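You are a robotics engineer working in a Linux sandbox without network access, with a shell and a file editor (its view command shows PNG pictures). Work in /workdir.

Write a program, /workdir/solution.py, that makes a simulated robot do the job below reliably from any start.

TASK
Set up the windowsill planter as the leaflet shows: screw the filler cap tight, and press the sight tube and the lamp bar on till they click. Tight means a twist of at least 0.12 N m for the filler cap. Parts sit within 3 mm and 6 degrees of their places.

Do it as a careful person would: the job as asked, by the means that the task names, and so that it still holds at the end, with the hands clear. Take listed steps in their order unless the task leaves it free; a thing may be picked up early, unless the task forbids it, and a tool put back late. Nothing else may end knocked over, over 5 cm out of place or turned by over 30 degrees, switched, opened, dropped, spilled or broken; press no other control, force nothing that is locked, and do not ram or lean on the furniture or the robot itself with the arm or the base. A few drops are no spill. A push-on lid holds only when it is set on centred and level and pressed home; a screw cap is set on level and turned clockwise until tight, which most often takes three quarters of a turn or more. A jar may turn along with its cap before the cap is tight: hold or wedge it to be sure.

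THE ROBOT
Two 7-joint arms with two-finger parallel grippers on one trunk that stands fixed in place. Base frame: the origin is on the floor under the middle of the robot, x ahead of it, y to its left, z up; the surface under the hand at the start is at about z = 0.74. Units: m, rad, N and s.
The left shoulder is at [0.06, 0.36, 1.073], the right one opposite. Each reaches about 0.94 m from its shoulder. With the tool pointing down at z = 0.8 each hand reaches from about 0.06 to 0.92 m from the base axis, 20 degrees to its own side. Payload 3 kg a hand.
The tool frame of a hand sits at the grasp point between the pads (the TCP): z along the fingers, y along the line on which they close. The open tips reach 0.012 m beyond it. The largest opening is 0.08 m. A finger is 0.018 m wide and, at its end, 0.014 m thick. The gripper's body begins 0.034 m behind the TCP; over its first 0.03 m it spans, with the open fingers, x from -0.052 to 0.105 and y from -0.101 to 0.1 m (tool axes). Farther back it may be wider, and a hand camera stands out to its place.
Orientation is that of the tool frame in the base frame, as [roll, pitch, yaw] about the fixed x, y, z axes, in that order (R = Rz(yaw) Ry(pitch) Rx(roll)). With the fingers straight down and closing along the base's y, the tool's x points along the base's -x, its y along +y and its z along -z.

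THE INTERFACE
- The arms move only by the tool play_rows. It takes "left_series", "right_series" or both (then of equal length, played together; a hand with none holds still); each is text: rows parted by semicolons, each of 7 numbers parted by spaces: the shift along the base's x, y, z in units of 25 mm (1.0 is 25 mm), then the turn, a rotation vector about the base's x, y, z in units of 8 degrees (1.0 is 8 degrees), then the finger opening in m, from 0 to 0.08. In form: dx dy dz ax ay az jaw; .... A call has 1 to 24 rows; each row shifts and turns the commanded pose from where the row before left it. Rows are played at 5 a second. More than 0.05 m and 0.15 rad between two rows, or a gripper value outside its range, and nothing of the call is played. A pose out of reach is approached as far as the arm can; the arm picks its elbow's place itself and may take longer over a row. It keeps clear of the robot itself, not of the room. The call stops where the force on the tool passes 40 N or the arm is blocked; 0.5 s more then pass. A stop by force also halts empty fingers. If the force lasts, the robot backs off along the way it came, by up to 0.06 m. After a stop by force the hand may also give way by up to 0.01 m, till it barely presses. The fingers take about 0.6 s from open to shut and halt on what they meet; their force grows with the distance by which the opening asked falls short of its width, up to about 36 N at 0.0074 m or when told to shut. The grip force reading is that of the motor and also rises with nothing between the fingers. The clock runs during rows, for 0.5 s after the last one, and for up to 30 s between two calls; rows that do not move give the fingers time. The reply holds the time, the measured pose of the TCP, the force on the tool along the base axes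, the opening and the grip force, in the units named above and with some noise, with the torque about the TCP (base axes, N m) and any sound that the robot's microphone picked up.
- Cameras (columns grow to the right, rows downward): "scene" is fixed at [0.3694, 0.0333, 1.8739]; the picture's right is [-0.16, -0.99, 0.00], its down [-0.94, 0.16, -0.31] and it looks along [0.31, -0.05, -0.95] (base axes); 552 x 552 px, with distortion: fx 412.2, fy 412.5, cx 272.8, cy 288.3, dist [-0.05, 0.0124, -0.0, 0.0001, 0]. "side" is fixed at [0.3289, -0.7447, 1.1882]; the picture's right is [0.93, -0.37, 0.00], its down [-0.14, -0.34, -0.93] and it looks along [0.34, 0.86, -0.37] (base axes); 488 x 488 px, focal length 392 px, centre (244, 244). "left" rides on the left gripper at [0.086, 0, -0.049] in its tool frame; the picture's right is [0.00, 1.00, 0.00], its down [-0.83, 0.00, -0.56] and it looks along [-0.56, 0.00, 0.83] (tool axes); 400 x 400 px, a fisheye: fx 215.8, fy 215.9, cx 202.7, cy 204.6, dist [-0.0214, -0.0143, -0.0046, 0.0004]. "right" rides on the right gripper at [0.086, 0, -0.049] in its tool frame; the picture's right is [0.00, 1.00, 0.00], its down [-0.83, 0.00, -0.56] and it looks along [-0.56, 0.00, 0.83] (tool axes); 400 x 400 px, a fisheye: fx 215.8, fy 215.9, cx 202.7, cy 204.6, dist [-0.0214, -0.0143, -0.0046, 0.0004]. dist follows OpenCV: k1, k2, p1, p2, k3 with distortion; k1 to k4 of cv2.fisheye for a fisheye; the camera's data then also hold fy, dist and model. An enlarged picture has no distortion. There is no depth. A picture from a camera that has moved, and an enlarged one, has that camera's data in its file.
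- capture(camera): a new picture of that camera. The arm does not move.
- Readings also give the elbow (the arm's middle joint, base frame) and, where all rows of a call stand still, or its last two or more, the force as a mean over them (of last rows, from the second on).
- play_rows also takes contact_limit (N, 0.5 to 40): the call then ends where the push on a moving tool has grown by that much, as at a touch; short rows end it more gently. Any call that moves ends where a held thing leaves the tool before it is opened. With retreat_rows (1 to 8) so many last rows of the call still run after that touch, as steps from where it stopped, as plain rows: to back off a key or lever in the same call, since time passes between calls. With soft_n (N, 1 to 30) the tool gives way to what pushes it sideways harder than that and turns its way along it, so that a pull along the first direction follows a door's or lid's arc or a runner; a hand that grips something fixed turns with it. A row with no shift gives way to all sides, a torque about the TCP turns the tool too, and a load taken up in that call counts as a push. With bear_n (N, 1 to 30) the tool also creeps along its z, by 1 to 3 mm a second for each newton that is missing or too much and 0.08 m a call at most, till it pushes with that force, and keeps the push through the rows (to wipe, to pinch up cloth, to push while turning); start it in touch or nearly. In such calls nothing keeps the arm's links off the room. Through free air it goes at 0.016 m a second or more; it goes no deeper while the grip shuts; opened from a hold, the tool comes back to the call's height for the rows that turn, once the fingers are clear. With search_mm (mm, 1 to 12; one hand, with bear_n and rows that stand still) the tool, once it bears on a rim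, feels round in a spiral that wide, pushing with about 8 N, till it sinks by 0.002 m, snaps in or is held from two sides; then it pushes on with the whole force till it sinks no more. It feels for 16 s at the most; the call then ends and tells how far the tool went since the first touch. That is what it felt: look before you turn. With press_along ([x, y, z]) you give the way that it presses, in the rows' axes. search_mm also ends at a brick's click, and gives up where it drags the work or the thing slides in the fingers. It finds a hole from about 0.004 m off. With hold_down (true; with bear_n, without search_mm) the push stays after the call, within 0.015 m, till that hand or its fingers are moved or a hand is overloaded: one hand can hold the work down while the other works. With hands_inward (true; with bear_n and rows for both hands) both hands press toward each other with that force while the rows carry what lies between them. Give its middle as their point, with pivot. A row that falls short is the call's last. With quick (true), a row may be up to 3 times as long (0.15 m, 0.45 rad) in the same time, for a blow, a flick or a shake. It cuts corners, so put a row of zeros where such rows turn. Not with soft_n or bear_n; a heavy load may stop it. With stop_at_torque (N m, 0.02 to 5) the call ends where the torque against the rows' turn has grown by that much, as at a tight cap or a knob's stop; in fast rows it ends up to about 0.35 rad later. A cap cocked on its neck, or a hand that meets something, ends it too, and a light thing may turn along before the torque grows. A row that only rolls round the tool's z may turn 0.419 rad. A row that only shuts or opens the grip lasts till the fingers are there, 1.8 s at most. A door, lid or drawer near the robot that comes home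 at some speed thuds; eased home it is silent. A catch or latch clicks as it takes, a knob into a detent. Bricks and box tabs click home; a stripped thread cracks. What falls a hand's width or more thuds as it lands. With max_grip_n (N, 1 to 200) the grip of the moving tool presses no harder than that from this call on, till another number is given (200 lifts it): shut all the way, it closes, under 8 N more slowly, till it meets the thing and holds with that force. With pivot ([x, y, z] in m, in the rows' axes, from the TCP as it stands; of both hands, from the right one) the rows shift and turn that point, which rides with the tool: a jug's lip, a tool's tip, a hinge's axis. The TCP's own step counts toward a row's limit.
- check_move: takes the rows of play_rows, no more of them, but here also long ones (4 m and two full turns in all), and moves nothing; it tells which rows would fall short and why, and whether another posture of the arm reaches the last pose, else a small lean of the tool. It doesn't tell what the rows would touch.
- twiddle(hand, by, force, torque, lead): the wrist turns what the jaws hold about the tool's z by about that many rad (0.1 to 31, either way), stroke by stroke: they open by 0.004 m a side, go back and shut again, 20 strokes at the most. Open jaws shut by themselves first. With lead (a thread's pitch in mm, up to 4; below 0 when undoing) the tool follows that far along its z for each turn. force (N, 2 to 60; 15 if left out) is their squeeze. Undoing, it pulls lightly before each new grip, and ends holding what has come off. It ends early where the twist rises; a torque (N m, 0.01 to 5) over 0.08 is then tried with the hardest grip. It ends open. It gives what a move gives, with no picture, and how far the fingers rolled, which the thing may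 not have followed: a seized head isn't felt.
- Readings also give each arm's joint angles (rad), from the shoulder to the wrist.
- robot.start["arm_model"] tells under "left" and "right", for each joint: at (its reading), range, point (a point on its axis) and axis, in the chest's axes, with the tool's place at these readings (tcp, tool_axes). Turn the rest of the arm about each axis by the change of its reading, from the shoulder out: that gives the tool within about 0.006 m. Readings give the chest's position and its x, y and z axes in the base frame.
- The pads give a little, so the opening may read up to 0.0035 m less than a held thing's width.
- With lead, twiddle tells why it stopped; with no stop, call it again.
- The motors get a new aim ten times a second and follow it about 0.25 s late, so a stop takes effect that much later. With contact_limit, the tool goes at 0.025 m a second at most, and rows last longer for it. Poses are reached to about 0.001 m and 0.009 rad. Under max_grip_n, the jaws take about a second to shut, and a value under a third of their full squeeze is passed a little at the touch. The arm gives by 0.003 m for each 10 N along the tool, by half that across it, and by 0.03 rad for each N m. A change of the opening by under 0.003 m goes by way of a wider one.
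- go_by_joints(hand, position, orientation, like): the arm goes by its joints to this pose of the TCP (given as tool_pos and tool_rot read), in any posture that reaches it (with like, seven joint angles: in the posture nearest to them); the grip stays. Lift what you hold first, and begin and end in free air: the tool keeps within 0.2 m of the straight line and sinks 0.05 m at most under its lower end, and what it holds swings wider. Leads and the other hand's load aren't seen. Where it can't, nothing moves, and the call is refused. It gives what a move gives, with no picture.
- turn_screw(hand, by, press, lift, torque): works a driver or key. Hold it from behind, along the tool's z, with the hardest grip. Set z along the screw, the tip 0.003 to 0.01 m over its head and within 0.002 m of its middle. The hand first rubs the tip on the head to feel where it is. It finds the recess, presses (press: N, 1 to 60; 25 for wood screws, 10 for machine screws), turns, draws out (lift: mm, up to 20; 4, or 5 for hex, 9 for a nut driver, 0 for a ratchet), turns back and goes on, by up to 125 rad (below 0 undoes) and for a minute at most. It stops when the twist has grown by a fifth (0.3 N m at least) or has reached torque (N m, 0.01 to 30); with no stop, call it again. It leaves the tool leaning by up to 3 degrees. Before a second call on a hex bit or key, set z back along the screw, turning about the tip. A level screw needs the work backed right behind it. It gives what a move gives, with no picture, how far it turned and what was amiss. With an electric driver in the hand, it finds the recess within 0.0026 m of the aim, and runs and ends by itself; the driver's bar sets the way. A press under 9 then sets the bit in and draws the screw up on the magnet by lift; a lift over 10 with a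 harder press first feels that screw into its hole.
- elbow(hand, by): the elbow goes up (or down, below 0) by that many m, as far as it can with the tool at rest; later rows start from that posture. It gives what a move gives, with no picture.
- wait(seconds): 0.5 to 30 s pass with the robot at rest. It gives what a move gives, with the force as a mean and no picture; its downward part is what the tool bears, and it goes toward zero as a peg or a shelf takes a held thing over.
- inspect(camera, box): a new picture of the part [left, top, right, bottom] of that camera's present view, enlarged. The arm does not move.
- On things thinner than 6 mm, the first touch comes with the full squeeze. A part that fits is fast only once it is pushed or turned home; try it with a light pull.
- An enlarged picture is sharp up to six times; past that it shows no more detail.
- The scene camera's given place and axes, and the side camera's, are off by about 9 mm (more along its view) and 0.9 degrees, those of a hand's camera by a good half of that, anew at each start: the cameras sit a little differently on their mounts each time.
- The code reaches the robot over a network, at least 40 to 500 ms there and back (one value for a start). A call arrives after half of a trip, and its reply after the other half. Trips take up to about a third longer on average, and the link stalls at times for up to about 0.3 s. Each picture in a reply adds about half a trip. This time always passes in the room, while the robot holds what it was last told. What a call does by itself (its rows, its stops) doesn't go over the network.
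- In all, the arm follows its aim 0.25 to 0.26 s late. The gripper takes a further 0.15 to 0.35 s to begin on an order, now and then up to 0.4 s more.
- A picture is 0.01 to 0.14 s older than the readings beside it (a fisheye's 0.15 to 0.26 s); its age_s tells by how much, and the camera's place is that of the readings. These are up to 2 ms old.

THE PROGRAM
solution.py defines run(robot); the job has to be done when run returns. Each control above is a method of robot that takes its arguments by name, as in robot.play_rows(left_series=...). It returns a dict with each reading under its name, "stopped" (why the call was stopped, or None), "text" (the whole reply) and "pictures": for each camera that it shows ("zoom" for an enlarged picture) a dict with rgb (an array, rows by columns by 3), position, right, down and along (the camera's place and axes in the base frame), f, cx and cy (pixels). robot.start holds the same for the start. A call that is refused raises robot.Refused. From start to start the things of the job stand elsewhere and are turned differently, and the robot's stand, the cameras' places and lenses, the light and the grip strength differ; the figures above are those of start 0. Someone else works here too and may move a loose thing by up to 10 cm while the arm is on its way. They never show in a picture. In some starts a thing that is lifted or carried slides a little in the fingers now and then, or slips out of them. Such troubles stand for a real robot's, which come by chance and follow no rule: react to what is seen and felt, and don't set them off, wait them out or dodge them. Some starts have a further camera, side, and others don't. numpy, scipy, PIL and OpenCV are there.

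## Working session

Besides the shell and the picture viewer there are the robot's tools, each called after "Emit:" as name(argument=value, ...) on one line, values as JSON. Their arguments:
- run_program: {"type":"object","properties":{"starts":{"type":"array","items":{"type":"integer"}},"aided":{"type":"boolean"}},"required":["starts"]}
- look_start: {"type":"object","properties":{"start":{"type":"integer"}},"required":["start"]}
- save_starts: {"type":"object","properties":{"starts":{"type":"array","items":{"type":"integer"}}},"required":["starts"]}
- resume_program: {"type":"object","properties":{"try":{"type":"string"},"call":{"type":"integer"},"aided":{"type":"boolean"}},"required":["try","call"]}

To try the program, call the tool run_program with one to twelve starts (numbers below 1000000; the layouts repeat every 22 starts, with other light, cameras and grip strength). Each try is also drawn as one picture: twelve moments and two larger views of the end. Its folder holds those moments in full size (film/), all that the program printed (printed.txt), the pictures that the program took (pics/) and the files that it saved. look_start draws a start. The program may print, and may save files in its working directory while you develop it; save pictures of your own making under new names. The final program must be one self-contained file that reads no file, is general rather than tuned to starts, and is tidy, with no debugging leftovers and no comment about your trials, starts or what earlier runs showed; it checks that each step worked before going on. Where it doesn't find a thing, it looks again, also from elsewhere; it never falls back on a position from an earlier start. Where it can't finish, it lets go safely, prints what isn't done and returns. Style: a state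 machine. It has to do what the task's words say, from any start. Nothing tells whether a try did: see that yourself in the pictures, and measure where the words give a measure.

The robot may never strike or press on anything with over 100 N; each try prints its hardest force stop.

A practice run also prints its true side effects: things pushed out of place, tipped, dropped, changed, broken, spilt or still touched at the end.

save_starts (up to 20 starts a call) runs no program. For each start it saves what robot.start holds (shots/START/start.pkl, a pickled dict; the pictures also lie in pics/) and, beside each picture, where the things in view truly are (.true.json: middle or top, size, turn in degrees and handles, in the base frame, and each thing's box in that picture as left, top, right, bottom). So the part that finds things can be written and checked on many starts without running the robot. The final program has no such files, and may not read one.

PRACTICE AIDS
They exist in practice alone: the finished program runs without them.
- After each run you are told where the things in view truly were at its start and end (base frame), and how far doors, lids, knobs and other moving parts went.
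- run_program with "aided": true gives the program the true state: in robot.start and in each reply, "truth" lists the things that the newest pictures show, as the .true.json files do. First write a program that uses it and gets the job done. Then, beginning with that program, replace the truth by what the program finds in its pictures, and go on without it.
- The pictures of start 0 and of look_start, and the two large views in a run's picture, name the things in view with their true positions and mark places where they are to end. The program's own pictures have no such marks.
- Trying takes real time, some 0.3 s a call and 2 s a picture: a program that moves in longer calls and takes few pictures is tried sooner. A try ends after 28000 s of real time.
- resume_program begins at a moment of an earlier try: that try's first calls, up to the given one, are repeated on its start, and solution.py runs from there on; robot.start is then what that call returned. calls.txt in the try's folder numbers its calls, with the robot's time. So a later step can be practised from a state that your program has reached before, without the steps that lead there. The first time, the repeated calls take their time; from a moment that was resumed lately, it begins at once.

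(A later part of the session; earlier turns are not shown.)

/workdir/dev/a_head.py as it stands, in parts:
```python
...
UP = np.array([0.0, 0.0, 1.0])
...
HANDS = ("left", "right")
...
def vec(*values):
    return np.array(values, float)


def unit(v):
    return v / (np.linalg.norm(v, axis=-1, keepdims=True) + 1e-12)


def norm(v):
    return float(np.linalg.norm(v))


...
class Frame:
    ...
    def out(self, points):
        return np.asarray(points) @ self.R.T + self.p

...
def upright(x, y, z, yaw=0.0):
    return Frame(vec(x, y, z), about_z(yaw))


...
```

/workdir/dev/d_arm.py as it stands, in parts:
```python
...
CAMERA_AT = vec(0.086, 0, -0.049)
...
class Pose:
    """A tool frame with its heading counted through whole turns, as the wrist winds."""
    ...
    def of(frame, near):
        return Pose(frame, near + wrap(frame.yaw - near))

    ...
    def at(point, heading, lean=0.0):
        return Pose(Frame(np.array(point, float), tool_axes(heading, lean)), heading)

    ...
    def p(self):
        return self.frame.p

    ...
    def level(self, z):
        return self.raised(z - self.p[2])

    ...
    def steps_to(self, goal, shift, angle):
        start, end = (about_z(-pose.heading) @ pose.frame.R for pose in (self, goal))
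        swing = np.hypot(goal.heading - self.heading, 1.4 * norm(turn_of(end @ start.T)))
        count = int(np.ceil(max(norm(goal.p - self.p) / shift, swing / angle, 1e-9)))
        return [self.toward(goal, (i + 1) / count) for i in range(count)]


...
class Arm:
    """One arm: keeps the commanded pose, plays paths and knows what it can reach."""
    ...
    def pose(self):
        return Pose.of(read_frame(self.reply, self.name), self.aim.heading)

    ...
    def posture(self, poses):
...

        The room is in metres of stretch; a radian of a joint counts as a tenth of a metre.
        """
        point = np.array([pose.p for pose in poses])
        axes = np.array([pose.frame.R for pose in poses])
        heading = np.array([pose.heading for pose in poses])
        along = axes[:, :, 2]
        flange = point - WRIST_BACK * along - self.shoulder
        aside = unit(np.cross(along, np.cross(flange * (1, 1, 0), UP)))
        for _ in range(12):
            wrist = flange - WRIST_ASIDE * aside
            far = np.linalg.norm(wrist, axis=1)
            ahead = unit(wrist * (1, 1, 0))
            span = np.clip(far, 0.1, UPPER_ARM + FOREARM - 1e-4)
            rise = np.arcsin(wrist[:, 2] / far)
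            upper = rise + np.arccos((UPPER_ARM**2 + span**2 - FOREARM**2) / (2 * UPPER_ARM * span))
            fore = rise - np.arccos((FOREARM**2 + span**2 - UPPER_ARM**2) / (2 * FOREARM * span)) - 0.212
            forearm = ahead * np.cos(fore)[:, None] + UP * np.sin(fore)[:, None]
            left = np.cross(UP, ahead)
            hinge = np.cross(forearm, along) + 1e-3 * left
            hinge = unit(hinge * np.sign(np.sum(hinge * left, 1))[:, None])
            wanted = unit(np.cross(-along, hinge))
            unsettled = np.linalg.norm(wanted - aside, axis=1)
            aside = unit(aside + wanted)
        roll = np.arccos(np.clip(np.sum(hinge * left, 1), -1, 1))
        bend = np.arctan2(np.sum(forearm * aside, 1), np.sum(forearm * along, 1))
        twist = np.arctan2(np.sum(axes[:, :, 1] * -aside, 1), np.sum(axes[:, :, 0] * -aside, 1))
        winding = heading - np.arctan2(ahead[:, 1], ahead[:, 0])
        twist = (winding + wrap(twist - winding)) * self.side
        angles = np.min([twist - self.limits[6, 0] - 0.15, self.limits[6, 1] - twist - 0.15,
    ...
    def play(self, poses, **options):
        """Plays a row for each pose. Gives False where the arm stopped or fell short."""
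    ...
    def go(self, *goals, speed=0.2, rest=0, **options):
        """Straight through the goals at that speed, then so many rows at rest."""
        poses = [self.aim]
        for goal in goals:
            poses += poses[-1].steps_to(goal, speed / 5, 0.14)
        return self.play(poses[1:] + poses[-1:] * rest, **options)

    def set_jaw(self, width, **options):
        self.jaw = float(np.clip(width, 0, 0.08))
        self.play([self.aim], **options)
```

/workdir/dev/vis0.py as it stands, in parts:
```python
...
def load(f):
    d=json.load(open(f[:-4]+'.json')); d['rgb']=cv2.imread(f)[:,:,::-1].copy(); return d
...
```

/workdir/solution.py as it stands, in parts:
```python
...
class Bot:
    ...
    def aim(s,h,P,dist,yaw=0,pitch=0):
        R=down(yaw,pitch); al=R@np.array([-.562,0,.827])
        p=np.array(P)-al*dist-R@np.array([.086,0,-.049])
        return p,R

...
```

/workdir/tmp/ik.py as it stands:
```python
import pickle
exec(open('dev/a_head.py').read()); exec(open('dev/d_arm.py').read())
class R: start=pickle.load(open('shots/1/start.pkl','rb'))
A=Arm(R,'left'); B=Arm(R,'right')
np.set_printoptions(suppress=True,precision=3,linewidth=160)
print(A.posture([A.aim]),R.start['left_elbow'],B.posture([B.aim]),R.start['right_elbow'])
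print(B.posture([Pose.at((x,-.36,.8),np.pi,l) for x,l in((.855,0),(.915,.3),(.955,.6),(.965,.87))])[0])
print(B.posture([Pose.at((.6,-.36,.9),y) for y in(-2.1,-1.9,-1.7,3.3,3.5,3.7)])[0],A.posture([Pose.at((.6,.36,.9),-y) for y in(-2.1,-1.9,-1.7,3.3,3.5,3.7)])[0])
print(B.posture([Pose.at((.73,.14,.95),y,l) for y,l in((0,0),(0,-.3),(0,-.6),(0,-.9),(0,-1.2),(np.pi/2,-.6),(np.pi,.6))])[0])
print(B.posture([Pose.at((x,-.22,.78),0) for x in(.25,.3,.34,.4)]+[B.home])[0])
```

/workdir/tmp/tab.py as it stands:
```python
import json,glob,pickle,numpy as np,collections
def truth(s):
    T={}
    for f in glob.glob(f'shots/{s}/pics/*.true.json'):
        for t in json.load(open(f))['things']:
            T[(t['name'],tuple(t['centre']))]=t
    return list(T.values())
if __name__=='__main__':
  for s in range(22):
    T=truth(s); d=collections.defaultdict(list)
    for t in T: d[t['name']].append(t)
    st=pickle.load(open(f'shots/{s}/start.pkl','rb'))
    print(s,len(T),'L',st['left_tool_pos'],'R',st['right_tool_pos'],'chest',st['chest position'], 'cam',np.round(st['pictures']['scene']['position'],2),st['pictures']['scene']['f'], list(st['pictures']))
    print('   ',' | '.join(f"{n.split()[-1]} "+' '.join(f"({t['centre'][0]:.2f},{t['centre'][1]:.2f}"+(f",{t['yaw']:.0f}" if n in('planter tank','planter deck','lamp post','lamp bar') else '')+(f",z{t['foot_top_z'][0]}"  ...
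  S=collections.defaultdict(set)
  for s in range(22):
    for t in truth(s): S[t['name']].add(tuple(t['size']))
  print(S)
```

View /workdir/start0/pics/000_scene.png

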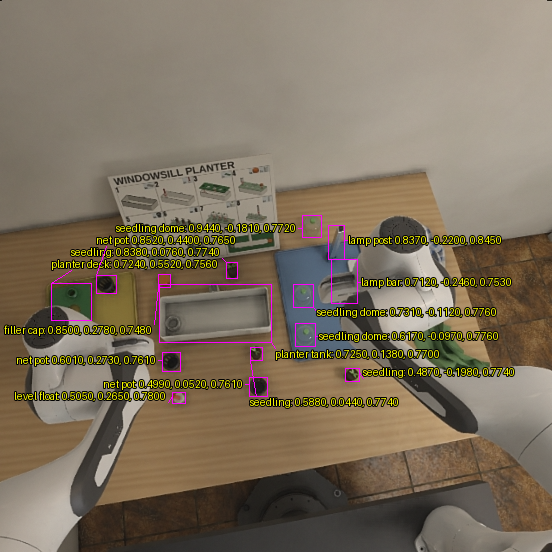

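```bash
cd /workdir && python - <<'E'
import pickle,numpy as np
s=pickle.load(open('shots/1/start.pkl','rb'))
print([k for k in s])
for h in('left','right'):
    print(h)
    for k,v in s['arm_model'][h].items(): print('  ',k,v)
E
cat shots/1/pics/000_scene.true.json | head -60; cat runs/010_start8/printed.txt | tail -40
```

```text
['stopped', 'text', 'time_s', 'left_tool_pos', 'left_tool_rot', 'left_ft_force', 'left_moment', 'left_grip_width', 'left_finger_force', 'left_joint angles', 'left_elbow', 'right_tool_pos', 'right_tool_rot', 'right_ft_force', 'right_moment', 'right_grip_width', 'right_finger_force', 'right_joint angles', 'right_elbow', 'chest position', 'chest axes', 'pictures', 'arm_model']
left
   at [0.11537, -0.25325, 0.11327, 2.52287, 0.037, 0.87074, 0.20124]
   range [[-2.86234, 2.86234], [-1.72788, 1.72788], [-2.86234, 2.86234], [0.10472, 3.03687], [-2.86234, 2.86234], [-0.57596, 3.12414], [-3.64774, 2.07694]]
   point [[0.06, 0.36, 0.0], [0.06, 0.36, 0.0], [-0.0186, 0.3691, 0.3059], [0.0591, 0.3507, 0.3265], [0.3983, 0.2785, 0.1421], [0.3983, 0.2785, 0.1421], [0.4845, 0.2609, 0.0351]]
   axis [[0.0, 0.0, -1.0], [0.1151, 0.9934, 0.0], [0.2489, -0.0288, -0.9681], [0.223, 0.9744, 0.0283], [-0.7494, 0.1528, 0.6443], [0.1998, 0.9798, 0.0], [0.0, 0.0, 1.0]]
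   slides [False, False, False, False, False, False, False]
   tcp [0.4845, 0.2609, -0.0649]
   tool_axes [[-1.0, 0.0, 0.0], [0.0, 1.0, 0.0], [0.0, 0.0, -1.0]]
right
   at [0.17209, 0.12968, 0.07976, 1.90607, -0.01152, 1.10654, 0.25639]
   range [[-2.86234, 2.86234], [-1.72788, 1.72788], [-2.86234, 2.86234], [0.10472, 3.03687], [-2.86234, 2.86234], [-0.57596, 3.12414], [-3.64774, 2.07694]]
   point [[0.06, -0.36, 0.0], [0.06, -0.36, 0.0], [0.1002, -0.353, 0.3134], [0.1795, -0.3326, 0.3027], [0.5476, -0.2371, 0.2045], [0.5476, -0.2371, 0.2045], [0.6327, -0.2148, 0.0975]]
   axis [[0.0, 0.0, 1.0], [-0.1712, 0.9852, 0.0], [0.1273, 0.0221, 0.9916], [-0.2485, 0.9686, 0.0103], [0.8649, 0.2266, -0.4479], [-0.2535, 0.9673, 0.0001], [-0.0001, 0.0, -1.0]]
   slides [False, False, False, False, False, False, False]
   tcp [0.6327, -0.2148, -0.0025]
   tool_axes [[-1.0, 0.0001, 0.0001], [0.0001, 1.0, 0.0], [-0.0001, 0.0, -1.0]]
{"time_s": 0.0, "things": [{"name": "planter tank", "centre": [0.664, 0.136, 0.77], "size": [0.3, 0.141, 0.061], "yaw": -92.0, "tilt": 0, "foot_top_z": [0.74, 0.801], "box": [231, 243, 306, 384]}, {"name": "level float", "centre": [0.482, 0.288, 0.78], "size": [0.028, 0.028, 0.08], "yaw": 41.0, "tilt": 0, "foot_top_z": [0.74, 0.82], "box": [349, 358, 364, 373]}, {"name": "planter deck", "centre": [0.667, 0.513, 0.756], "size": [0.3, 0.116, 0.024], "yaw": 0.0, "tilt": 0, "foot_top_z": [0.744, 0.768], "box": [220, 447, 371, 532]}, {"name": "net pot", "centre": [0.679, 0.349, 0.765], "size": [0.047, 0.047, 0.042], "yaw": -6.0, "tilt": 0, "foot_top_z": [0.744, 0.786], "box": [262, 398, 285, 421]}, {"name": "seedling", "centre": [0.515, -0.008, 0.774], "size": [0.031, 0.031, 0.068], "yaw": 87.0, "tilt": 0, "foot_top_z": [0.74, 0.808], "box": [308, 232, 322, 253]},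 {"name": "seedling dome", "centre": [0.362, -0.034, 0.772], "size": [0.055, 0.055, 0.064], "yaw": -158.0, "tilt": 0, "foot_top_z": [0.74, 0.804], "box": [360, 209, 387, 238]}, {"name": "net pot", "centre": [0.77, 0.391, 0.765], "size": [0.047, 0.047, 0.042], "yaw": 67.0, "tilt": 0, "foot_top_z": [0.744, 0.786], "box": [223, 427, 246, 450]}, {"name": "seedling", "centre": [0.634, -0.138, 0.778], "size": [0.031, 0.031, 0.068], "yaw": 125.0, "tilt": 0, "foot_top_z": [0.744, 0.812], "box": [248, 189, 261, 213]}, {"name": "seedling dome", "centre": [0.793, -0.014, 0.772], "size": [0.055, 0.055, 0.064], "yaw": 35.0, "tilt": 0, "foot_top_z": [0.74, 0.804], "box": [184, 249, 210, 276]}, {"name": "net pot", "centre": [0.787, 0.191, 0.761], "size": [0.047, 0.047, 0.042], "yaw": 119.0, "tilt": 0, "foot_top_z": [0.74, 0.782], "box": [201, 336, 223, 358]}, {"name": "seedling", "centre": [0.812, -0.297, 0.778], "size": [0.031, 0.031, 0.068], "yaw": -77.0, "tilt": 0, "foot_top_z": [0.744, 0.812], "box": [166, 146, 178, 168]}, {"name": "seedling dome", "centre": [0.452, 0.002, 0.772], "size": [0.055, 0.055, 0.064], "yaw": 91.0, "tilt": 0, "foot_top_z": [0.74, 0.804], "box": [329, 230, 354, 256]}, {"name": "lamp post", "centre": [0.787, -0.22, 0.845], "size": [0.016, 0.016, 0.203], "yaw": -90.0, "tilt": 0, "foot_top_z": [0.744, 0.947], "box": [170, 141, 191, 188]}, {"name": "sight tube", "centre": [0.522, 0.081, 0.765], "size": [0.03, 0.03, 0.05], "yaw": 10.0, "tilt": 0, "foot_top_z": [0.74, 0.79], "box": [312, 270, 326, 289]}, {"name": "filler cap", "centre": [0.46, 0.166, 0.748], "size": [0.036, 0.036, 0.016], "yaw": -110.0, "tilt": 0, "foot_top_z": [0.74, 0.756], "box": [345, 304, 359, 318]}, {"name": "lamp bar", "centre": [0.662, -0.246, 0.753], "size": [0.22, 0.109, 0.018], "yaw":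 0.0, "tilt": 0, "foot_top_z": [0.744, 0.762], "box": [190, 144, 277, 191]}]}  t=47.3 l [0.6798, 0.135, 0.8309] e [ 1.2 -0.2 -0.6] [-2. -0. -2.] F [0.8, -0.8, -2.2] M [-0.01, -0.03, -0.01] w 0.011 45.3  
  t=48.5 l [0.6795, 0.1348, 0.8306] e [ 0.9 -0.4 15.1] [-2.  2. -2.] F [-0.8, 0.6, -1.0] M [-0.1, 0.0, -0.02] w 0.011 45.3 stopped in row 3 (left hand): the force on the tool changed by as much as was asked; the c 
  t=49.9 l [0.6796, 0.1348, 0.8307] e [0.1 0.  0.1] [-2.  2. -2.] F [-0.6, 0.5, 0.4] M [0.0, 0.0, -0.01] w 0.0352 0.1  
   TRUTH [('planter tank', [0.658, 0.135, 0.77], -90.0, 0, [0.74, 0.801]), ('level float', [0.637, 0.259, 0.785], -76.0, 0, [0.745, 0.825]), ('planter deck', [0.647, 0.135, 0.807], -90.0, 0, [0.795, 0.819])]
  t=59.2 l [0.8047, 0.117, 0.7794] e [ 0.4 -0.2 -0.6] [0. 0. 2.] F [0.6, -1.1, 0.0] M [-0.03, 0.03, -0.01] w 0.0501 0.0  
  t=60.9 l [0.8048, 0.1169, 0.7796] e [ 0.5 -0.3 -0.4] [0. 0. 2.] F [0.2, -0.4, -0.4] M [0.04, 0.0, -0.03] w 0.0296 45.2  
  t=70.5 l [0.6379, 0.2587, 0.8721] e [ 1.4 -0.3  1.1] [-0.  1. -3.] F [-0.6, 0.0, 0.8] M [0.0, 0.01, 0.01] w 0.0296 45.3  
  t=72.1 l [0.6377, 0.2585, 0.8571] e [ 1.2 -0.5  0.1] [-0.  2. -3.] F [0.6, -0.2, -0.8] M [-0.02, 0.0, -0.01] w 0.0296 44.7  
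  t=73.3 l [0.6368, 0.2584, 0.8562] e [ 0.3 -0.6  0.2] [-0.  2. -3.] F [0.4, 0.3, 0.8] M [-0.02, 0.01, 0.02] w 0.0296 44.7  
  t=74.5 l [0.6368, 0.2586, 0.8552] e [ 0.3 -0.4  0.2] [-0.  2. -3.] F [-1.5, 0.0, 0.0] M [-0.01, 0.0, -0.01] w 0.0296 45.2  
  t=75.7 l [0.6367, 0.2584, 0.8541] e [ 0.2 -0.6  0.1] [-0.  2. -3.] F [0.6, 0.3, -0.7] M [0.0, -0.05, -0.01] w 0.0296 44.6  
  t=76.9 l [0.6368, 0.2586, 0.8529] e [ 0.3 -0.4 -0.1] [-0.  2. -3.] F [-0.2, 0.4, 0.0] M [0.03, -0.01, 0.04] w 0.0296 45.0  
  t=78.1 l [0.6375, 0.2585, 0.8519] e [ 1.  -0.5 -0.1] [-0.  2. -3.] F [0.5, 0.6, 0.2] M [-0.01, 0.03, 0.01] w 0.0296 45.1  
  t=79.3 l [0.6378, 0.2585, 0.8512] e [ 1.3 -0.5  0.2] [-0.  2. -3.] F [-0.3, -0.6, -0.2] M [-0.04, 0.02, 0.01] w 0.0296 44.9  
  t=80.5 l [0.6376, 0.2585, 0.8501] e [ 1.1 -0.5  0.1] [-0.  2. -3.] F [0.3, -0.3, -0.3] M [-0.03, 0.01, 0.0] w 0.0296 44.9  
  t=81.7 l [0.6368, 0.2583, 0.8491] e [ 0.3 -0.7  0.1] [-0.  2. -3.] F [0.1, -0.7, -0.2] M [-0.01, 0.02, -0.01] w 0.0296 44.8  
  t=82.9 l [0.6366, 0.2585, 0.848] e [ 0.1 -0.5  0. ] [-0.  2. -3.] F [-0.2, 0.3, -0.6] M [0.0, 0.02, -0.02] w 0.0296 45.0  
  t=84.1 l [0.6366, 0.2585, 0.8469] e [ 0.1 -0.5 -0.1] [-0.  2. -3.] F [-0.1, 1.1, -0.3] M [0.01, -0.01, 0.01] w 0.0296 44.6  
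  t=85.3 l [0.6366, 0.2586, 0.8458] e [ 0.1 -0.4 -0.2] [-0.  2. -3.] F [-0.5, -0.4, -0.8] M [-0.03, -0.03, 0.01] w 0.0296 44.8  
  t=86.5 l [0.6379, 0.2583, 0.8454] e [ 1.4 -0.7  0.4] [-0.  2. -3.] F [-0.6, -0.2, 1.5] M [0.0, 0.02, 0.02] w 0.0296 44.8  
  t=87.7 l [0.6379, 0.2583, 0.8452] e [ 1.4 -0.7  1.2] [-0.  2. -3.] F [0.3, 0.0, 1.6] M [0.0, -0.01, 0.02] w 0.0296 44.4  
  t=88.9 l [0.6369, 0.2584, 0.8445] e [ 0.4 -0.6  1.5] [-0.  6. -1.] F [0.3, 0.3, 3.1] M [-0.05, 0.11, 0.07] w 0.0291 44.8  ['heard: snap']
  t=90.3 l [0.6369, 0.2584, 0.8431] e [ 0.4 -0.6  0.1] [-0.  2. -2.] F [0.2, -0.2, -0.2] M [0.01, 0.0, 0.03] w 0.0492 0.0  
   TRUTH [('planter tank', [0.658, 0.135, 0.77], -90.0, 0, [0.74, 0.801]), ('planter deck', [0.646, 0.135, 0.807], -90.0, 0, [0.795, 0.819]), ('sight tube', [0.637, 0.259, 0.83], -158.0, 0, [0.805, 0.855])]
  t=99.9 l [0.475, 0.2956, 0.7546] e [1.  0.1 0.1] [ 2. -0. -2.] F [-0.2, -0.7, -0.3] M [-0.03, -0.01, -0.02] w 0.0595 0.1  
  t=102.0 l [0.475, 0.2956, 0.7547] e [1.  0.1 0.2] [ 2. -0. -2.] F [-0.2, -0.7, 0.4] M [0.04, -0.02, 0.0] w 0.0339 45.2  
  t=110.7 l [0.639, 0.0117, 0.8388] e [1.3 0.7 0.3] [-0.  3. -1.] F [0.1, -0.2, 1.3] M [0.01, -0.02, -0.02] w 0.0339 44.7  
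  t=114.2 l [0.639, 0.0116, 0.8274] e [1.3 0.6 6.9] [ 2.  2. -1.] F [0.2, -0.6, 0.0] M [0.04, -0.06, 0.01] w 0.0339 44.8 stopped in row 15 (left hand): the force on the tool changed by as much as was asked; the  
  t=115.7 l [0.6388, 0.0113, 0.8272] e [-0.2 -0.3 -0.2] [ 1. -1. -4.] F [-0.8, -1.5, 4.7] M [-0.05, 0.03, -0.02] w 0.0339 44.9  
  t=117.0 l [0.6386, 0.0115, 0.8269] e [-0.2  0.2 -0.3] [ 3. -0. -4.] F [-1.0, 0.3, 2.6] M [0.03, 0.0, 0.01] w 0.0339 44.5  
  t=118.5 l [0.6386, 0.0112, 0.8268] e [ 0.  -0.3 -0.1] [ 3. -3. -4.] F [0.4, -0.5, 3.1] M [-0.03, 0.0, -0.01] w 0.0339 45.1  
  t=119.8 l [0.6384, 0.0114, 0.8266] e [-0.2  0.2 -0.2] [-1. -4. -3.] F [0.0, -2.1, 2.9] M [-0.01, 0.01, 0.01] w 0.0339 45.3  
  t=121.2 l [0.639, 0.0115, 0.8264] e [ 0.6  0.1 -0.2] [ 1. -2.  1.] F [-1.6, 0.6, 2.9] M [0.02, -0.02, 0.02] w 0.0339 45.1  
  t=122.6 l [0.6385, 0.0117, 0.8264] e [-0.5  0.2  0. ] [-0. -3.  1.] F [-0.4, 0.2, 2.6] M [0.0, 0.05, 0.0] w 0.0339 44.8  
  t=124.0 l [0.6383, 0.0112, 0.8262] e [-0.2 -0.5 -0.2] [-1. -2. -1.] F [-1.4, -0.1, 3.3] M [-0.03, 0.05, -0.03] w 0.0339 44.8  
  t=125.5 l [0.6388, 0.0118, 0.8261] e [ 0.5  0.6 -0.1] [-2.  0.  1.] F [-1.6, 0.4, 2.0] M [-0.02, 0.04, 0.0] w 0.0339 44.7  
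  t=126.9 l [0.6389, 0.0115, 0.8259] e [ 0.1 -0.3 -0.2] [-2.  0. -0.] F [-0.1, 0.4, 2.7] M [0.0, -0.01, 0.02] w 0.0339 45.4  
  t=128.3 l [0.6387, 0.0116, 0.8255] e [-0.2  0.1 -0.4] [-2.  1. -3.] F [-0.5, 1.8, 2.5] M [0.04, 0.04, 0.02] w 0.0339 44.9  
  t=129.7 l [0.6387, 0.0117, 0.8246] e [ 0.   0.1 -0.9] [-2.  1. -1.] F [-0.6, 0.1, 0.9] M [0.04, 0.01, 0.04] w 0.0599 0.0  
   TRUTH [('planter tank', [0.659, 0.135, 0.77], -90.0, 0, [0.74, 0.801]), ('planter deck', [0.647, 0.134, 0.807], -90.0, 0, [0.795, 0.819]), ('filler cap', [0.64, 0.01, 0.819], 101.0, 0, [0.811, 0.827])]
```

```bash
cd /workdir && python - <<'E'
s=open('dev/d_arm.py').read()
s=s.replace("aside = unit(np.cross(along, np.cross(flange * (1, 1, 0), UP)))","aside = unit(np.cross(along, np.cross(UP, flange)))")
s=s.replace("wanted = unit(np.cross(-along, hinge))","wanted = unit(np.cross(along, hinge))")
open('dev/d_arm.py','w').write(s)
E
python tmp/ik.py; python tmp/tab.py | cut -c1-520 | sed -n '2~2p'
```

```text
(array([0.03]), array([[0.061, 0.36 , 1.4  ]]), array([[0.399, 0.281, 1.215]])) [0.0584, 0.352, 1.3968] (array([0.03]), array([[ 0.179, -0.33 ,  1.376]]), array([[ 0.547, -0.236,  1.278]])) [0.1782, -0.3337, 1.373]
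[ 0.009  0.003 -0.002 -0.   ]
[-0.017  0.003  0.023  0.02  -0.    -0.02 ] [-0.017  0.003  0.023  0.02  -0.    -0.02 ]
[-0.033  0.015  0.03   0.009 -0.53   0.029  0.03 ]
[-0.039 -0.002  0.03   0.03   0.03 ]
    cap (0.85,0.28) | bar (0.71,-0.25,0) | post (0.84,-0.22,-90) | float (0.51,0.27) | pot (0.50,0.05) (0.60,0.27) (0.85,0.44) | deck (0.72,0.55,0,z0.744) | tank (0.72,0.14,-94,z0.74) | seedling (0.59,0.04) (0.84,0.08) (0.49,-0.20) | dome (0.62,-0.10) (0.73,-0.11) (0.94,-0.18) | tube (0.72,0.45)
    cap (0.46,0.17) | bar (0.66,-0.25,0) | post (0.79,-0.22,-90) | float (0.48,0.29) | pot (0.68,0.35) (0.77,0.39) (0.79,0.19) | deck (0.67,0.51,0,z0.744) | tank (0.66,0.14,-92,z0.74) | seedling (0.52,-0.01) (0.63,-0.14) (0.81,-0.30) | dome (0.36,-0.03) (0.79,-0.01) (0.45,0.00) | tube (0.52,0.08)
    cap (0.56,0.34) | bar (0.66,-0.30,0) | post (0.79,-0.27,-90) | float (0.51,0.17) | pot (0.41,0.26) (0.63,0.32) (0.78,0.15) | deck (0.67,0.46,0,z0.744) | tank (0.66,0.09,-90,z0.74) | seedling (0.42,-0.09) (0.42,-0.19) (0.81,-0.16) | dome (0.46,-0.25) (0.66,-0.15) (0.79,0.06) | tube (0.51,0.04)
    cap (0.79,0.19) | bar (0.66,-0.35,0) | post (0.79,-0.32,-90) | float (0.51,0.18) | pot (0.59,0.28) (0.81,0.09) (0.73,0.31) | deck (0.65,0.44,3,z0.744) | tank (0.66,0.05,-89,z0.74) | seedling (0.57,-0.18) (0.34,-0.22) (0.49,-0.14) | dome (0.79,0.01) (0.49,-0.03) (0.78,-0.07) | tube (0.46,0.14)
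    cap (0.80,0.36) | bar (0.66,-0.25,0) | post (0.79,-0.22,-90) | float (0.77,0.42) | pot (0.56,0.39) (0.67,0.41) (0.76,0.24) | deck (0.67,0.51,0,z0.744) | tank (0.51,0.14,-48,z0.74) | seedling (0.82,-0.18) (0.54,-0.14) (0.74,0.06) | dome (0.44,-0.16) (0.77,0.13) (0.64,-0.13) | tube (0.63,0.36)
    cap (0.67,0.06) | bar (0.65,-0.34,-1) | post (0.78,-0.32,-91) | float (0.68,0.25) | pot (0.58,0.31) (0.67,0.31) (0.78,0.28) | deck (0.67,0.41,0,z0.744) | tank (0.46,0.04,50,z0.74) | seedling (0.44,-0.27) (0.60,-0.26) (0.68,-0.26) | dome (0.75,-0.03) (0.66,-0.19) (0.77,0.11) | tube (0.42,0.26)
    cap (0.77,0.35) | bar (0.68,-0.32,-4) | post (0.81,-0.30,-94) | float (0.72,0.30) | pot (0.53,0.21) (0.57,0.11) (0.84,0.10) | deck (0.72,0.46,0,z0.744) | tank (0.71,0.09,-90,z0.74) | seedling (0.55,0.03) (0.48,-0.03) (0.86,0.01) | dome (0.84,-0.06) (0.57,-0.15) (0.77,-0.20) | tube (0.82,0.18)
    cap (0.77,0.19) | bar (0.66,-0.30,0) | post (0.79,-0.27,-90) | float (0.64,0.36) | pot (0.54,0.36) (0.73,0.30) (0.81,0.30) | deck (0.67,0.46,0,z0.744) | tank (0.51,0.08,125,z0.74) | seedling (0.79,-0.05) (0.61,-0.39) (0.73,-0.17) | dome (0.59,-0.15) (0.79,0.09) (0.70,0.16) | tube (0.47,0.28)
    cap (0.47,0.29) | bar (0.66,-0.25,0) | post (0.79,-0.22,-90) | float (0.67,0.44) | pot (0.79,0.27) (0.49,0.15) (0.59,0.38) | deck (0.66,0.53,1,z0.744) | tank (0.66,0.14,-90,z0.74) | seedling (0.42,-0.01) (0.53,0.02) (0.85,-0.20) | dome (0.80,0.05) (0.39,-0.15) (0.80,-0.10) | tube (0.80,0.12)
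    cap (0.53,0.24) | bar (0.66,-0.30,0) | post (0.79,-0.27,-90) | float (0.42,0.29) | pot (0.54,0.35) (0.46,0.16) (0.79,0.18) | deck (0.64,0.51,0,z0.744) | tank (0.66,0.11,-90,z0.74) | seedling (0.41,-0.06) (0.53,0.14) (0.91,-0.17) | dome (0.55,-0.17) (0.66,-0.15) (0.78,-0.18) | tube (0.50,-0.00)
    cap (0.55,0.31) | bar (0.66,-0.35,0) | post (0.79,-0.32,-90) | float (0.46,0.22) | pot (0.48,0.14) (0.78,0.12) (0.78,0.26) | deck (0.67,0.41,0,z0.744) | tank (0.66,0.04,-90,z0.74) | seedling (0.52,-0.09) (0.81,-0.23) (0.77,-0.01) | dome (0.42,-0.03) (0.44,-0.26) (0.79,-0.11) | tube (0.49,0.06)
    cap (0.91,0.33) | bar (0.71,-0.30,0) | post (0.84,-0.27,-90) | float (0.81,0.20) | pot (0.44,0.30) (0.56,0.22) (0.77,0.33) | deck (0.72,0.46,0,z0.744) | tank (0.71,0.09,-90,z0.74) | seedling (0.55,-0.07) (0.85,0.10) (0.57,-0.31) | dome (0.81,-0.16) (0.72,-0.19) (0.82,-0.05) | tube (0.57,0.10)
    cap (0.48,0.19) | bar (0.71,-0.40,0) | post (0.84,-0.37,-90) | float (0.57,0.02) | pot (0.51,0.04) (0.84,0.08) (0.69,0.24) | deck (0.72,0.36,0,z0.744) | tank (0.71,-0.01,-90,z0.74) | seedling (0.49,-0.29) (0.44,-0.37) (0.66,-0.31) | dome (0.57,-0.16) (0.54,-0.07) (0.83,-0.14) | tube (0.60,0.13)
    cap (0.80,0.12) | bar (0.66,-0.35,0) | post (0.79,-0.32,-90) | float (0.52,0.07) | pot (0.48,0.17) (0.56,0.28) (0.74,0.31) | deck (0.67,0.41,0,z0.744) | tank (0.66,0.04,-90,z0.74) | seedling (0.52,-0.22) (0.67,-0.18) (0.59,-0.19) | dome (0.43,-0.23) (0.53,-0.10) (0.79,-0.20) | tube (0.78,0.03)
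    cap (0.86,0.18) | bar (0.76,-0.35,0) | post (0.89,-0.32,-90) | float (0.56,-0.00) | pot (0.64,0.03) (0.57,0.18) (0.69,0.27) | deck (0.76,0.42,0,z0.744) | tank (0.76,0.04,-90,z0.74) | seedling (0.64,-0.03) (0.58,-0.09) (0.65,-0.10) | dome (0.88,-0.03) (0.50,-0.17) (0.77,-0.23) | tube (0.48,0.20)
    cap (0.69,0.15) | bar (0.66,-0.35,0) | post (0.79,-0.32,-90) | float (0.52,0.15) | pot (0.63,0.27) (0.76,0.16) (0.71,0.29) | deck (0.67,0.41,0,z0.744) | tank (0.65,0.03,-7,z0.74) | seedling (0.38,-0.29) (0.89,-0.34) (0.69,-0.25) | dome (0.46,-0.15) (0.88,-0.23) (0.71,-0.19) | tube (0.43,0.23)
    cap (0.49,0.09) | bar (0.66,-0.35,0) | post (0.79,-0.32,-90) | float (0.58,0.52) | pot (0.56,0.30) (0.66,0.29) (0.92,0.30) | deck (0.66,0.39,-1,z0.744) | tank (0.66,0.04,-90,z0.74) | seedling (0.41,-0.24) (0.38,-0.15) (0.79,-0.05) | dome (0.79,-0.22) (0.47,-0.02) (0.64,-0.22) | tube (0.79,0.05)
    cap (0.83,0.07) | bar (0.71,-0.35,0) | post (0.84,-0.32,-90) | float (0.86,0.29) | pot (0.49,0.10) (0.57,0.14) (0.81,0.31) | deck (0.72,0.41,0,z0.744) | tank (0.71,0.05,-87,z0.74) | seedling (0.57,-0.36) (0.50,-0.28) (0.85,0.14) | dome (0.60,-0.23) (0.51,-0.05) (0.93,-0.27) | tube (0.69,0.32)
    cap (0.54,0.31) | bar (0.66,-0.30,0) | post (0.79,-0.27,-90) | float (0.88,0.35) | pot (0.52,0.13) (0.45,0.19) (0.79,0.21) | deck (0.64,0.47,-1,z0.744) | tank (0.66,0.09,-90,z0.74) | seedling (0.46,-0.08) (0.78,0.05) (0.52,-0.31) | dome (0.47,0.04) (0.41,-0.22) (0.89,-0.19) | tube (0.51,0.37)
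    cap (0.47,0.30) | bar (0.66,-0.20,0) | post (0.79,-0.17,-90) | float (0.53,0.23) | pot (0.37,0.40) (0.78,0.29) (0.78,0.45) | deck (0.67,0.56,0,z0.744) | tank (0.66,0.18,-90,z0.74) | seedling (0.39,-0.08) (0.41,0.00) (0.54,0.04) | dome (0.49,0.12) (0.64,-0.06) (0.89,-0.11) | tube (0.58,0.42)
    cap (0.83,0.39) | bar (0.71,-0.25,0) | post (0.84,-0.22,-90) | float (0.54,0.19) | pot (0.51,0.30) (0.59,0.28) (0.84,0.21) | deck (0.71,0.52,0,z0.744) | tank (0.71,0.14,-90,z0.74) | seedling (0.47,-0.04) (0.84,0.09) (0.83,-0.16) | dome (0.58,0.03) (0.93,-0.26) (0.75,-0.13) | tube (0.83,0.28)
    cap (0.59,0.21) | bar (0.66,-0.35,0) | post (0.79,-0.32,-90) | float (0.51,0.10) | pot (0.64,0.11) (0.67,0.34) (0.46,0.21) | deck (0.65,0.46,-3,z0.744) | tank (0.64,-0.03,-3,z0.74) | seedling (0.52,-0.31) (0.45,-0.03) (0.66,-0.14) | dome (0.55,-0.20) (0.40,-0.19) (0.89,-0.28) | tube (0.72,0.10)
```

```bash
cd /workdir && tail -8 runs/010_start8/calls.txt | cut -c1-220; ls runs/011_start8/pics | tail -30; python - <<'E'
import sys; sys.path.insert(0,'tmp')
from tab import truth
for t in truth(8): print(t['name'],t['centre'],t['yaw'],t['foot_top_z'])
E
```

```text
85 124.0 s play_rows
86 125.5 s play_rows
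87 126.9 s play_rows
88 128.3 s play_rows
89 129.7 s play_rows
90 131.1 s play_rows
91 133.1 s play_rows
92 133.2 s capture
133_scene.json
133_scene.png
142_zoom.json
142_zoom.png
151_scene.json
151_scene.png
158_zoom.json
158_zoom.png
167_zoom.json
167_zoom.png
168_scene.json
168_scene.png
178_zoom.json
178_zoom.png
183_scene.json
183_scene.png
194_zoom.json
194_zoom.png
195_scene.json
195_scene.png
197_zoom.json
197_zoom.png
202_scene.json
202_scene.png
209_zoom.json
209_zoom.png
planter tank [0.657, 0.135, 0.77] -90.0 [0.74, 0.801]
level float [0.673, 0.437, 0.784] 13.0 [0.744, 0.824]
planter deck [0.656, 0.533, 0.756] 1.0 [0.744, 0.768]
net pot [0.787, 0.271, 0.761] -172.0 [0.74, 0.782]
seedling [0.419, -0.01, 0.774] -33.0 [0.74, 0.808]
seedling dome [0.796, 0.047, 0.772] 87.0 [0.74, 0.804]
net pot [0.489, 0.15, 0.761] 116.0 [0.74, 0.782]
seedling [0.534, 0.017, 0.774] -164.0 [0.74, 0.808]
seedling dome [0.392, -0.152, 0.772] -157.0 [0.74, 0.804]
net pot [0.59, 0.384, 0.765] 13.0 [0.744, 0.786]
seedling [0.849, -0.196, 0.774] 48.0 [0.74, 0.808]
seedling dome [0.795, -0.099, 0.776] 167.0 [0.744, 0.808]
lamp post [0.787, -0.22, 0.845] -90.0 [0.744, 0.947]
sight tube [0.804, 0.117, 0.765] -67.0 [0.74, 0.79]
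filler cap [0.474, 0.295, 0.748] -15.0 [0.74, 0.756]
lamp bar [0.662, -0.246, 0.753] 0.0 [0.744, 0.762]
```

```bash
cd /workdir && cat > dev/t_common.py <<'E'


import pickle
np.set_printoptions(suppress=True, precision=4, linewidth=170)
def arms_of(robot, headings=(0, 0)):
    if "arm_model" not in robot.start:
        old = pickle.load(open("/workdir/shots/1/start.pkl", "rb"))
        robot.start["arm_model"] = old["arm_model"]
    arms = [Arm(robot, h) for h in HANDS]
    for a, h in zip(arms, headings):
        a.aim = Pose.of(a.aim.frame, h)
    return arms
def say(a, tag=""):
    L = a.reply
    extra = [l for l in L['text'].split('\n') if not l.startswith(('time_s','left_','right_','chest','stops so','stopped in','left joints','right joints'))]
    print(f"{tag} t={L['time_s']:.1f}", a.name[0], a.pose.p, 'h%.2f' % a.pose.heading, 'e', np.round((a.pose.p - a.aim.p) * 1000, 1), 'F', a.force, 'M', a.moment, 'w', a.width, (L['stopped'] or '')[:70], extra or '', L.get('heard', '-'))
def tell(robot, *names):
    T = robot.capture(camera='scene')['truth']
    print('   TRUTH', [(t['name'].split()[-1], t['centre'], t['yaw'], t['tilt'], t['foot_top_z']) for t in T if t['name'].split()[-1] in names])
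def zoom(a, P, half):
    f = a.pose.frame; c = f.out(CAMERA_AT)
    A = f.R @ np.array([[0,1,0],[-.827,0,-.562],[-.562,0,.827]]).T
    v = A.T @ (np.array(P) - c); th = np.arctan2(np.hypot(v[0], v[1]), v[2]); u = v[:2] / np.hypot(v[0], v[1]) * th * 215.8 + [202.7, 204.6]
    r = half / np.linalg.norm(v) * 215.8
    box = np.clip([u[0]-r, u[1]-r, u[0]+r, u[1]+r], 0, 399).astype(int).tolist()
    return a.robot.inspect(camera=a.name, box=box)['pictures']['zoom']
def over(a, p, yaw, z=.93, lean=0):
    if a.aim.p[2] < z: a.go(a.aim.level(z), speed=.12)
    a.go(Pose.at((p[0], p[1], z), yaw, lean))
def pick(a, p, yaw, jaw, z=.93, lean=0):
    a.jaw = jaw; over(a, p, yaw, z, lean)
    a.go(Pose.at(vec(*p) + .008 * UP, yaw, lean), speed=.12); a.go(Pose.at(p, yaw, lean), speed=.02)
    a.set_jaw(0); say(a, 'picked')
E
cat > /tmp/t1.py <<'E'
def run(robot):
    L, R = arms_of(robot, (-4.19, 0))
    a = L; tk = upright(.6466, .1345, .74, np.radians(-90))
    a.jaw = .05
    c = vec(.6388, .0115, .8255)
    a.go(Pose.at(c, 1.0)); say(a)
    a.set_jaw(0); say(a)
    for i in range(16):
        ok = a.play(a.aim.steps_to(Pose.at(a.aim.p, a.aim.heading - .28), 1, .07), bear_n=3, stop_at_torque=.2); say(a, 'turn')
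        a.play([a.aim] * 3, bear_n=3); say(a, '  rest')
        if not ok: break
    a.set_jaw(.05); over(a, (.5, .2), 0); tell(robot, 'deck', 'tank', 'cap')
    pick(a, (.4895, .150, .74 + .044), 0, .07); over(a, tk.out((0, -.0075, 0)), 0)
    a.go(Pose.at(tk.out((0, -.0075, .066 + .045 + .005)), 0)); say(a)
    a.go(Pose.at(tk.out((0, -.0075, .066 + .008)), 0), speed=.015, contact_limit=2.5); say(a, 'pot')
    a.set_jaw(.06); over(a, (.5, .1), 0); tell(robot, 'pot', 'tank')
    pick(a, (.5345, .0175, .74 + .053), 0, .06); over(a, tk.out((0, -.0075, 0)), 0)
    a.go(Pose.at(tk.out((0, -.0075, .078 + .053 + .005)), 0)); say(a)
    a.go(Pose.at(tk.out((0, -.0075, .036 + .053)), 0), speed=.015, contact_limit=2.5); say(a, 'seedling')
    a.set_jaw(.036); say(a); over(a, (.6, .1), 0); zoom(a, tk.out((0, -.0075, .08)), .04); tell(robot, 'seedling', 'pot', 'tank')
    a.go(a.home); a = R; a.go(Pose.at((.45, -.2, 1.05), 0))
    pick(a, (.392, -.152, .74 + .0665), 0, .04); over(a, tk.out((0, -.0075, 0)), 0, .98)
    a.go(Pose.at(tk.out((0, -.0075, .11 + .0665)), 0)); say(a)
    a.go(Pose.at(tk.out((0, -.0075, .062 + .0665)), 0), speed=.015, contact_limit=2.5); say(a, 'dome')
    a.set_jaw(.04); over(a, (.6, .1), 0, .98); zoom(a, tk.out((0, -.0075, .09)), .06); tell(robot, 'dome', 'tank', 'seedling')
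    over(a, (.7, -.22), 0, 1.0); pick(a, (.787, -.22, .744 + .178), 0, .05, 1.0); a.go(a.aim.level(.96), speed=.05)
    over(a, tk.out((0, .072, 0)), np.pi / 2, 1.08); say(a); tell(robot, 'post')
E
cat dev/a_head.py dev/d_arm.py dev/t_common.py /tmp/t1.py > solution.py
```

```text
(no output)
```

Emit:
resume_program(try="010_start8", call=89, aided=true)

```text
start 8: the program ran to its end; ended at 272 s after 90 calls; force stops 0; side effects: pl post is still touched; picture: runs/012_start8/film.png
truly, at the start (base frame, m): planter tank middle [0.657, 0.135, 0.77], turned -90.0 degrees; level float middle [0.673, 0.437, 0.784], turned 13.0 degrees; planter deck middle [0.656, 0.533, 0.756], turned 1.0 degrees; net pot middle [0.787, 0.271, 0.761], turned -172.0 degrees; seedling middle [0.419, -0.01, 0.774], turned -33.0 degrees; seedling dome middle [0.796, 0.047, 0.772], turned 87.0 degrees; net pot middle [0.489, 0.15, 0.761], turned 116.0 degrees; seedling middle [0.534, 0.017, 0.774], turned -164.0 degrees; seedling dome middle [0.392, -0.152, 0.772], turned -157.0 degrees; net pot middle [0.59, 0.384, 0.765], turned 13.0 degrees; seedling middle [0.849, -0.196, 0.774], turned 48.0 degrees; seedling dome middle [0.795, -0.099, 0.776], turned 167.0 degrees; lamp post middle [0.787, -0.22, 0.845], turned -90.0 degrees; sight tube middle [0.804, 0.117, 0.765], turned -67.0 degrees; filler cap middle [0.474, 0.295, 0.748], turned -15.0 degrees; lamp bar middle [0.662, -0.246, 0.753], turned 0.0 degrees
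truly, at the end (base frame, m): planter tank middle [0.659, 0.136, 0.77], turned -90.0 degrees; level float middle [0.636, 0.26, 0.785], turned -76.0 degrees; planter deck middle [0.647, 0.136, 0.807], turned -89.0 degrees; net pot middle [0.787, 0.271, 0.761], turned -172.0 degrees; seedling middle [0.419, -0.01, 0.774], turned -33.0 degrees; seedling dome middle [0.796, 0.047, 0.772], turned 87.0 degrees; net pot middle [0.639, 0.135, 0.794], turned 115.0 degrees; seedling middle [0.64, 0.133, 0.81], turned -165.0 degrees; seedling dome middle [0.639, 0.134, 0.837], turned -156.0 degrees; net pot middle [0.59, 0.384, 0.765], turned 13.0 degrees; seedling middle [0.849, -0.196, 0.774], turned 48.0 degrees; seedling dome middle [0.795, -0.099, 0.776], turned 167.0 degrees; lamp post middle [0.738, 0.015, 1.002], turned -30.0 degrees; sight tube middle [0.638, 0.26, 0.83], turned -157.0 degrees; filler cap middle [0.64, 0.012, 0.817], turned -155.0 degrees; lamp bar middle [0.662, -0.246, 0.753], turned 0.0 degrees
tool changed by as muc  -
   TRUTH [('tank', [0.659, 0.136, 0.77], -90.0, 0, [0.74, 0.801]), ('pot', [0.787, 0.271, 0.761], -172.0, 0, [0.74, 0.782]), ('pot', [0.639, 0.136, 0.794], 116.0, 0, [0.773, 0.815]), ('pot', [0.59, 0.384, 0.765], 13.0, 0, [0.744, 0.786])]
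picked t=215.2 l [0.5335 0.0166 0.7937] h-0.00 e [-1.  -0.9  0.7] F [-0.1 -0.3  1. ] M [ 0.    0.02 -0.01] w 0.0294   -
 t=219.4 l [0.638  0.1333 0.8754] h-0.00 e [-1.1 -1.2 -0.6] F [ 0.  -0.2 -0.1] M [-0.03 -0.03 -0.01] w 0.0294   -
seedling t=223.6 l [0.6377 0.1337 0.8293] h-0.00 e [-1.4 -0.8  0. ] F [-0.4 -0.2 -0.6] M [ 0.03 -0.05  0.01] w 0.0294 stopped in row 16 (left hand): the force on the tool changed by as muc  -
 t=224.9 l [0.6376 0.1336 0.8293] h-0.00 e [-1.5 -0.9  0. ] F [-0.4  1.1 -0.3] M [0.01 0.01 0.01] w 0.0366   -
   TRUTH [('tank', [0.659, 0.136, 0.77], -90.0, 0, [0.74, 0.801]), ('pot', [0.787, 0.271, 0.761], -172.0, 0, [0.74, 0.782]), ('seedling', [0.419, -0.01, 0.774], -33.0, 0, [0.74, 0.808]), ('pot', [0.639, 0.135, 0.794], 116.0, 0, [0.773, 0.815]), ('seedling', [0.639, 0.133, 0.81], -164.0, 0, [0.776, 0.844]), ('pot', [0.59, 0.384, 0.765], 13.0, 0, [0.744, 0.786]), ('seedling', [0.849, -0.196, 0.774], 48.0, 0, [0.74, 0.808])]
picked t=241.3 r [ 0.3913 -0.1528  0.8056] h-0.00 e [-0.7 -0.8 -0.9] F [-0.4  0.4  0.1] M [-0.02 -0.03 -0.03] w 0.0134   -
 t=247.1 r [0.6382 0.1334 0.9159] h0.00 e [-0.9 -1.1 -0.6] F [0.6 0.  0.2] M [ 0.01  0.02 -0.02] w 0.0133   -
dome t=251.2 r [0.6386 0.1335 0.8703] h0.00 e [-0.5 -1.  -0. ] F [0.9 0.2 0.2] M [-0.02 -0.04 -0.02] w 0.0133 stopped in row 16 (right hand): the force on the tool changed by as mu  -
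   TRUTH [('tank', [0.659, 0.136, 0.77], -90.0, 0, [0.74, 0.801]), ('seedling', [0.419, -0.01, 0.774], -33.0, 0, [0.74, 0.808]), ('dome', [0.796, 0.047, 0.772], 87.0, 0, [0.74, 0.804]), ('seedling', [0.64, 0.133, 0.81], -165.0, 0, [0.776, 0.844]), ('dome', [0.639, 0.134, 0.837], -156.0, 0, [0.805, 0.869]), ('seedling', [0.849, -0.196, 0.774], 48.0, 0, [0.74, 0.808]), ('dome', [0.795, -0.099, 0.776], 167.0, 0, [0.744, 0.808])]
picked t=265.3 r [ 0.7864 -0.2214  0.9217] h0.00 e [-0.6 -1.4 -0.3] F [-1.   0.1  0.4] M [-0.01  0.02 -0.03] w 0.0158   -
 t=271.3 r [0.7378 0.0144 1.078 ] h1.04 e [0. 0. 0.] F [ 0.3  0.7 -0.8] M [-0.01 -0.03  0.03] w 0.0158  ['right hand out of reach, approached as far as the arm can: row 9 (row 9: the arm is stretched; short by 0.031 m and 0.14 rad)'] -
   TRUTH [('post', [0.738, 0.015, 1.002], -30.0, 0, [0.9, 1.103])]
```

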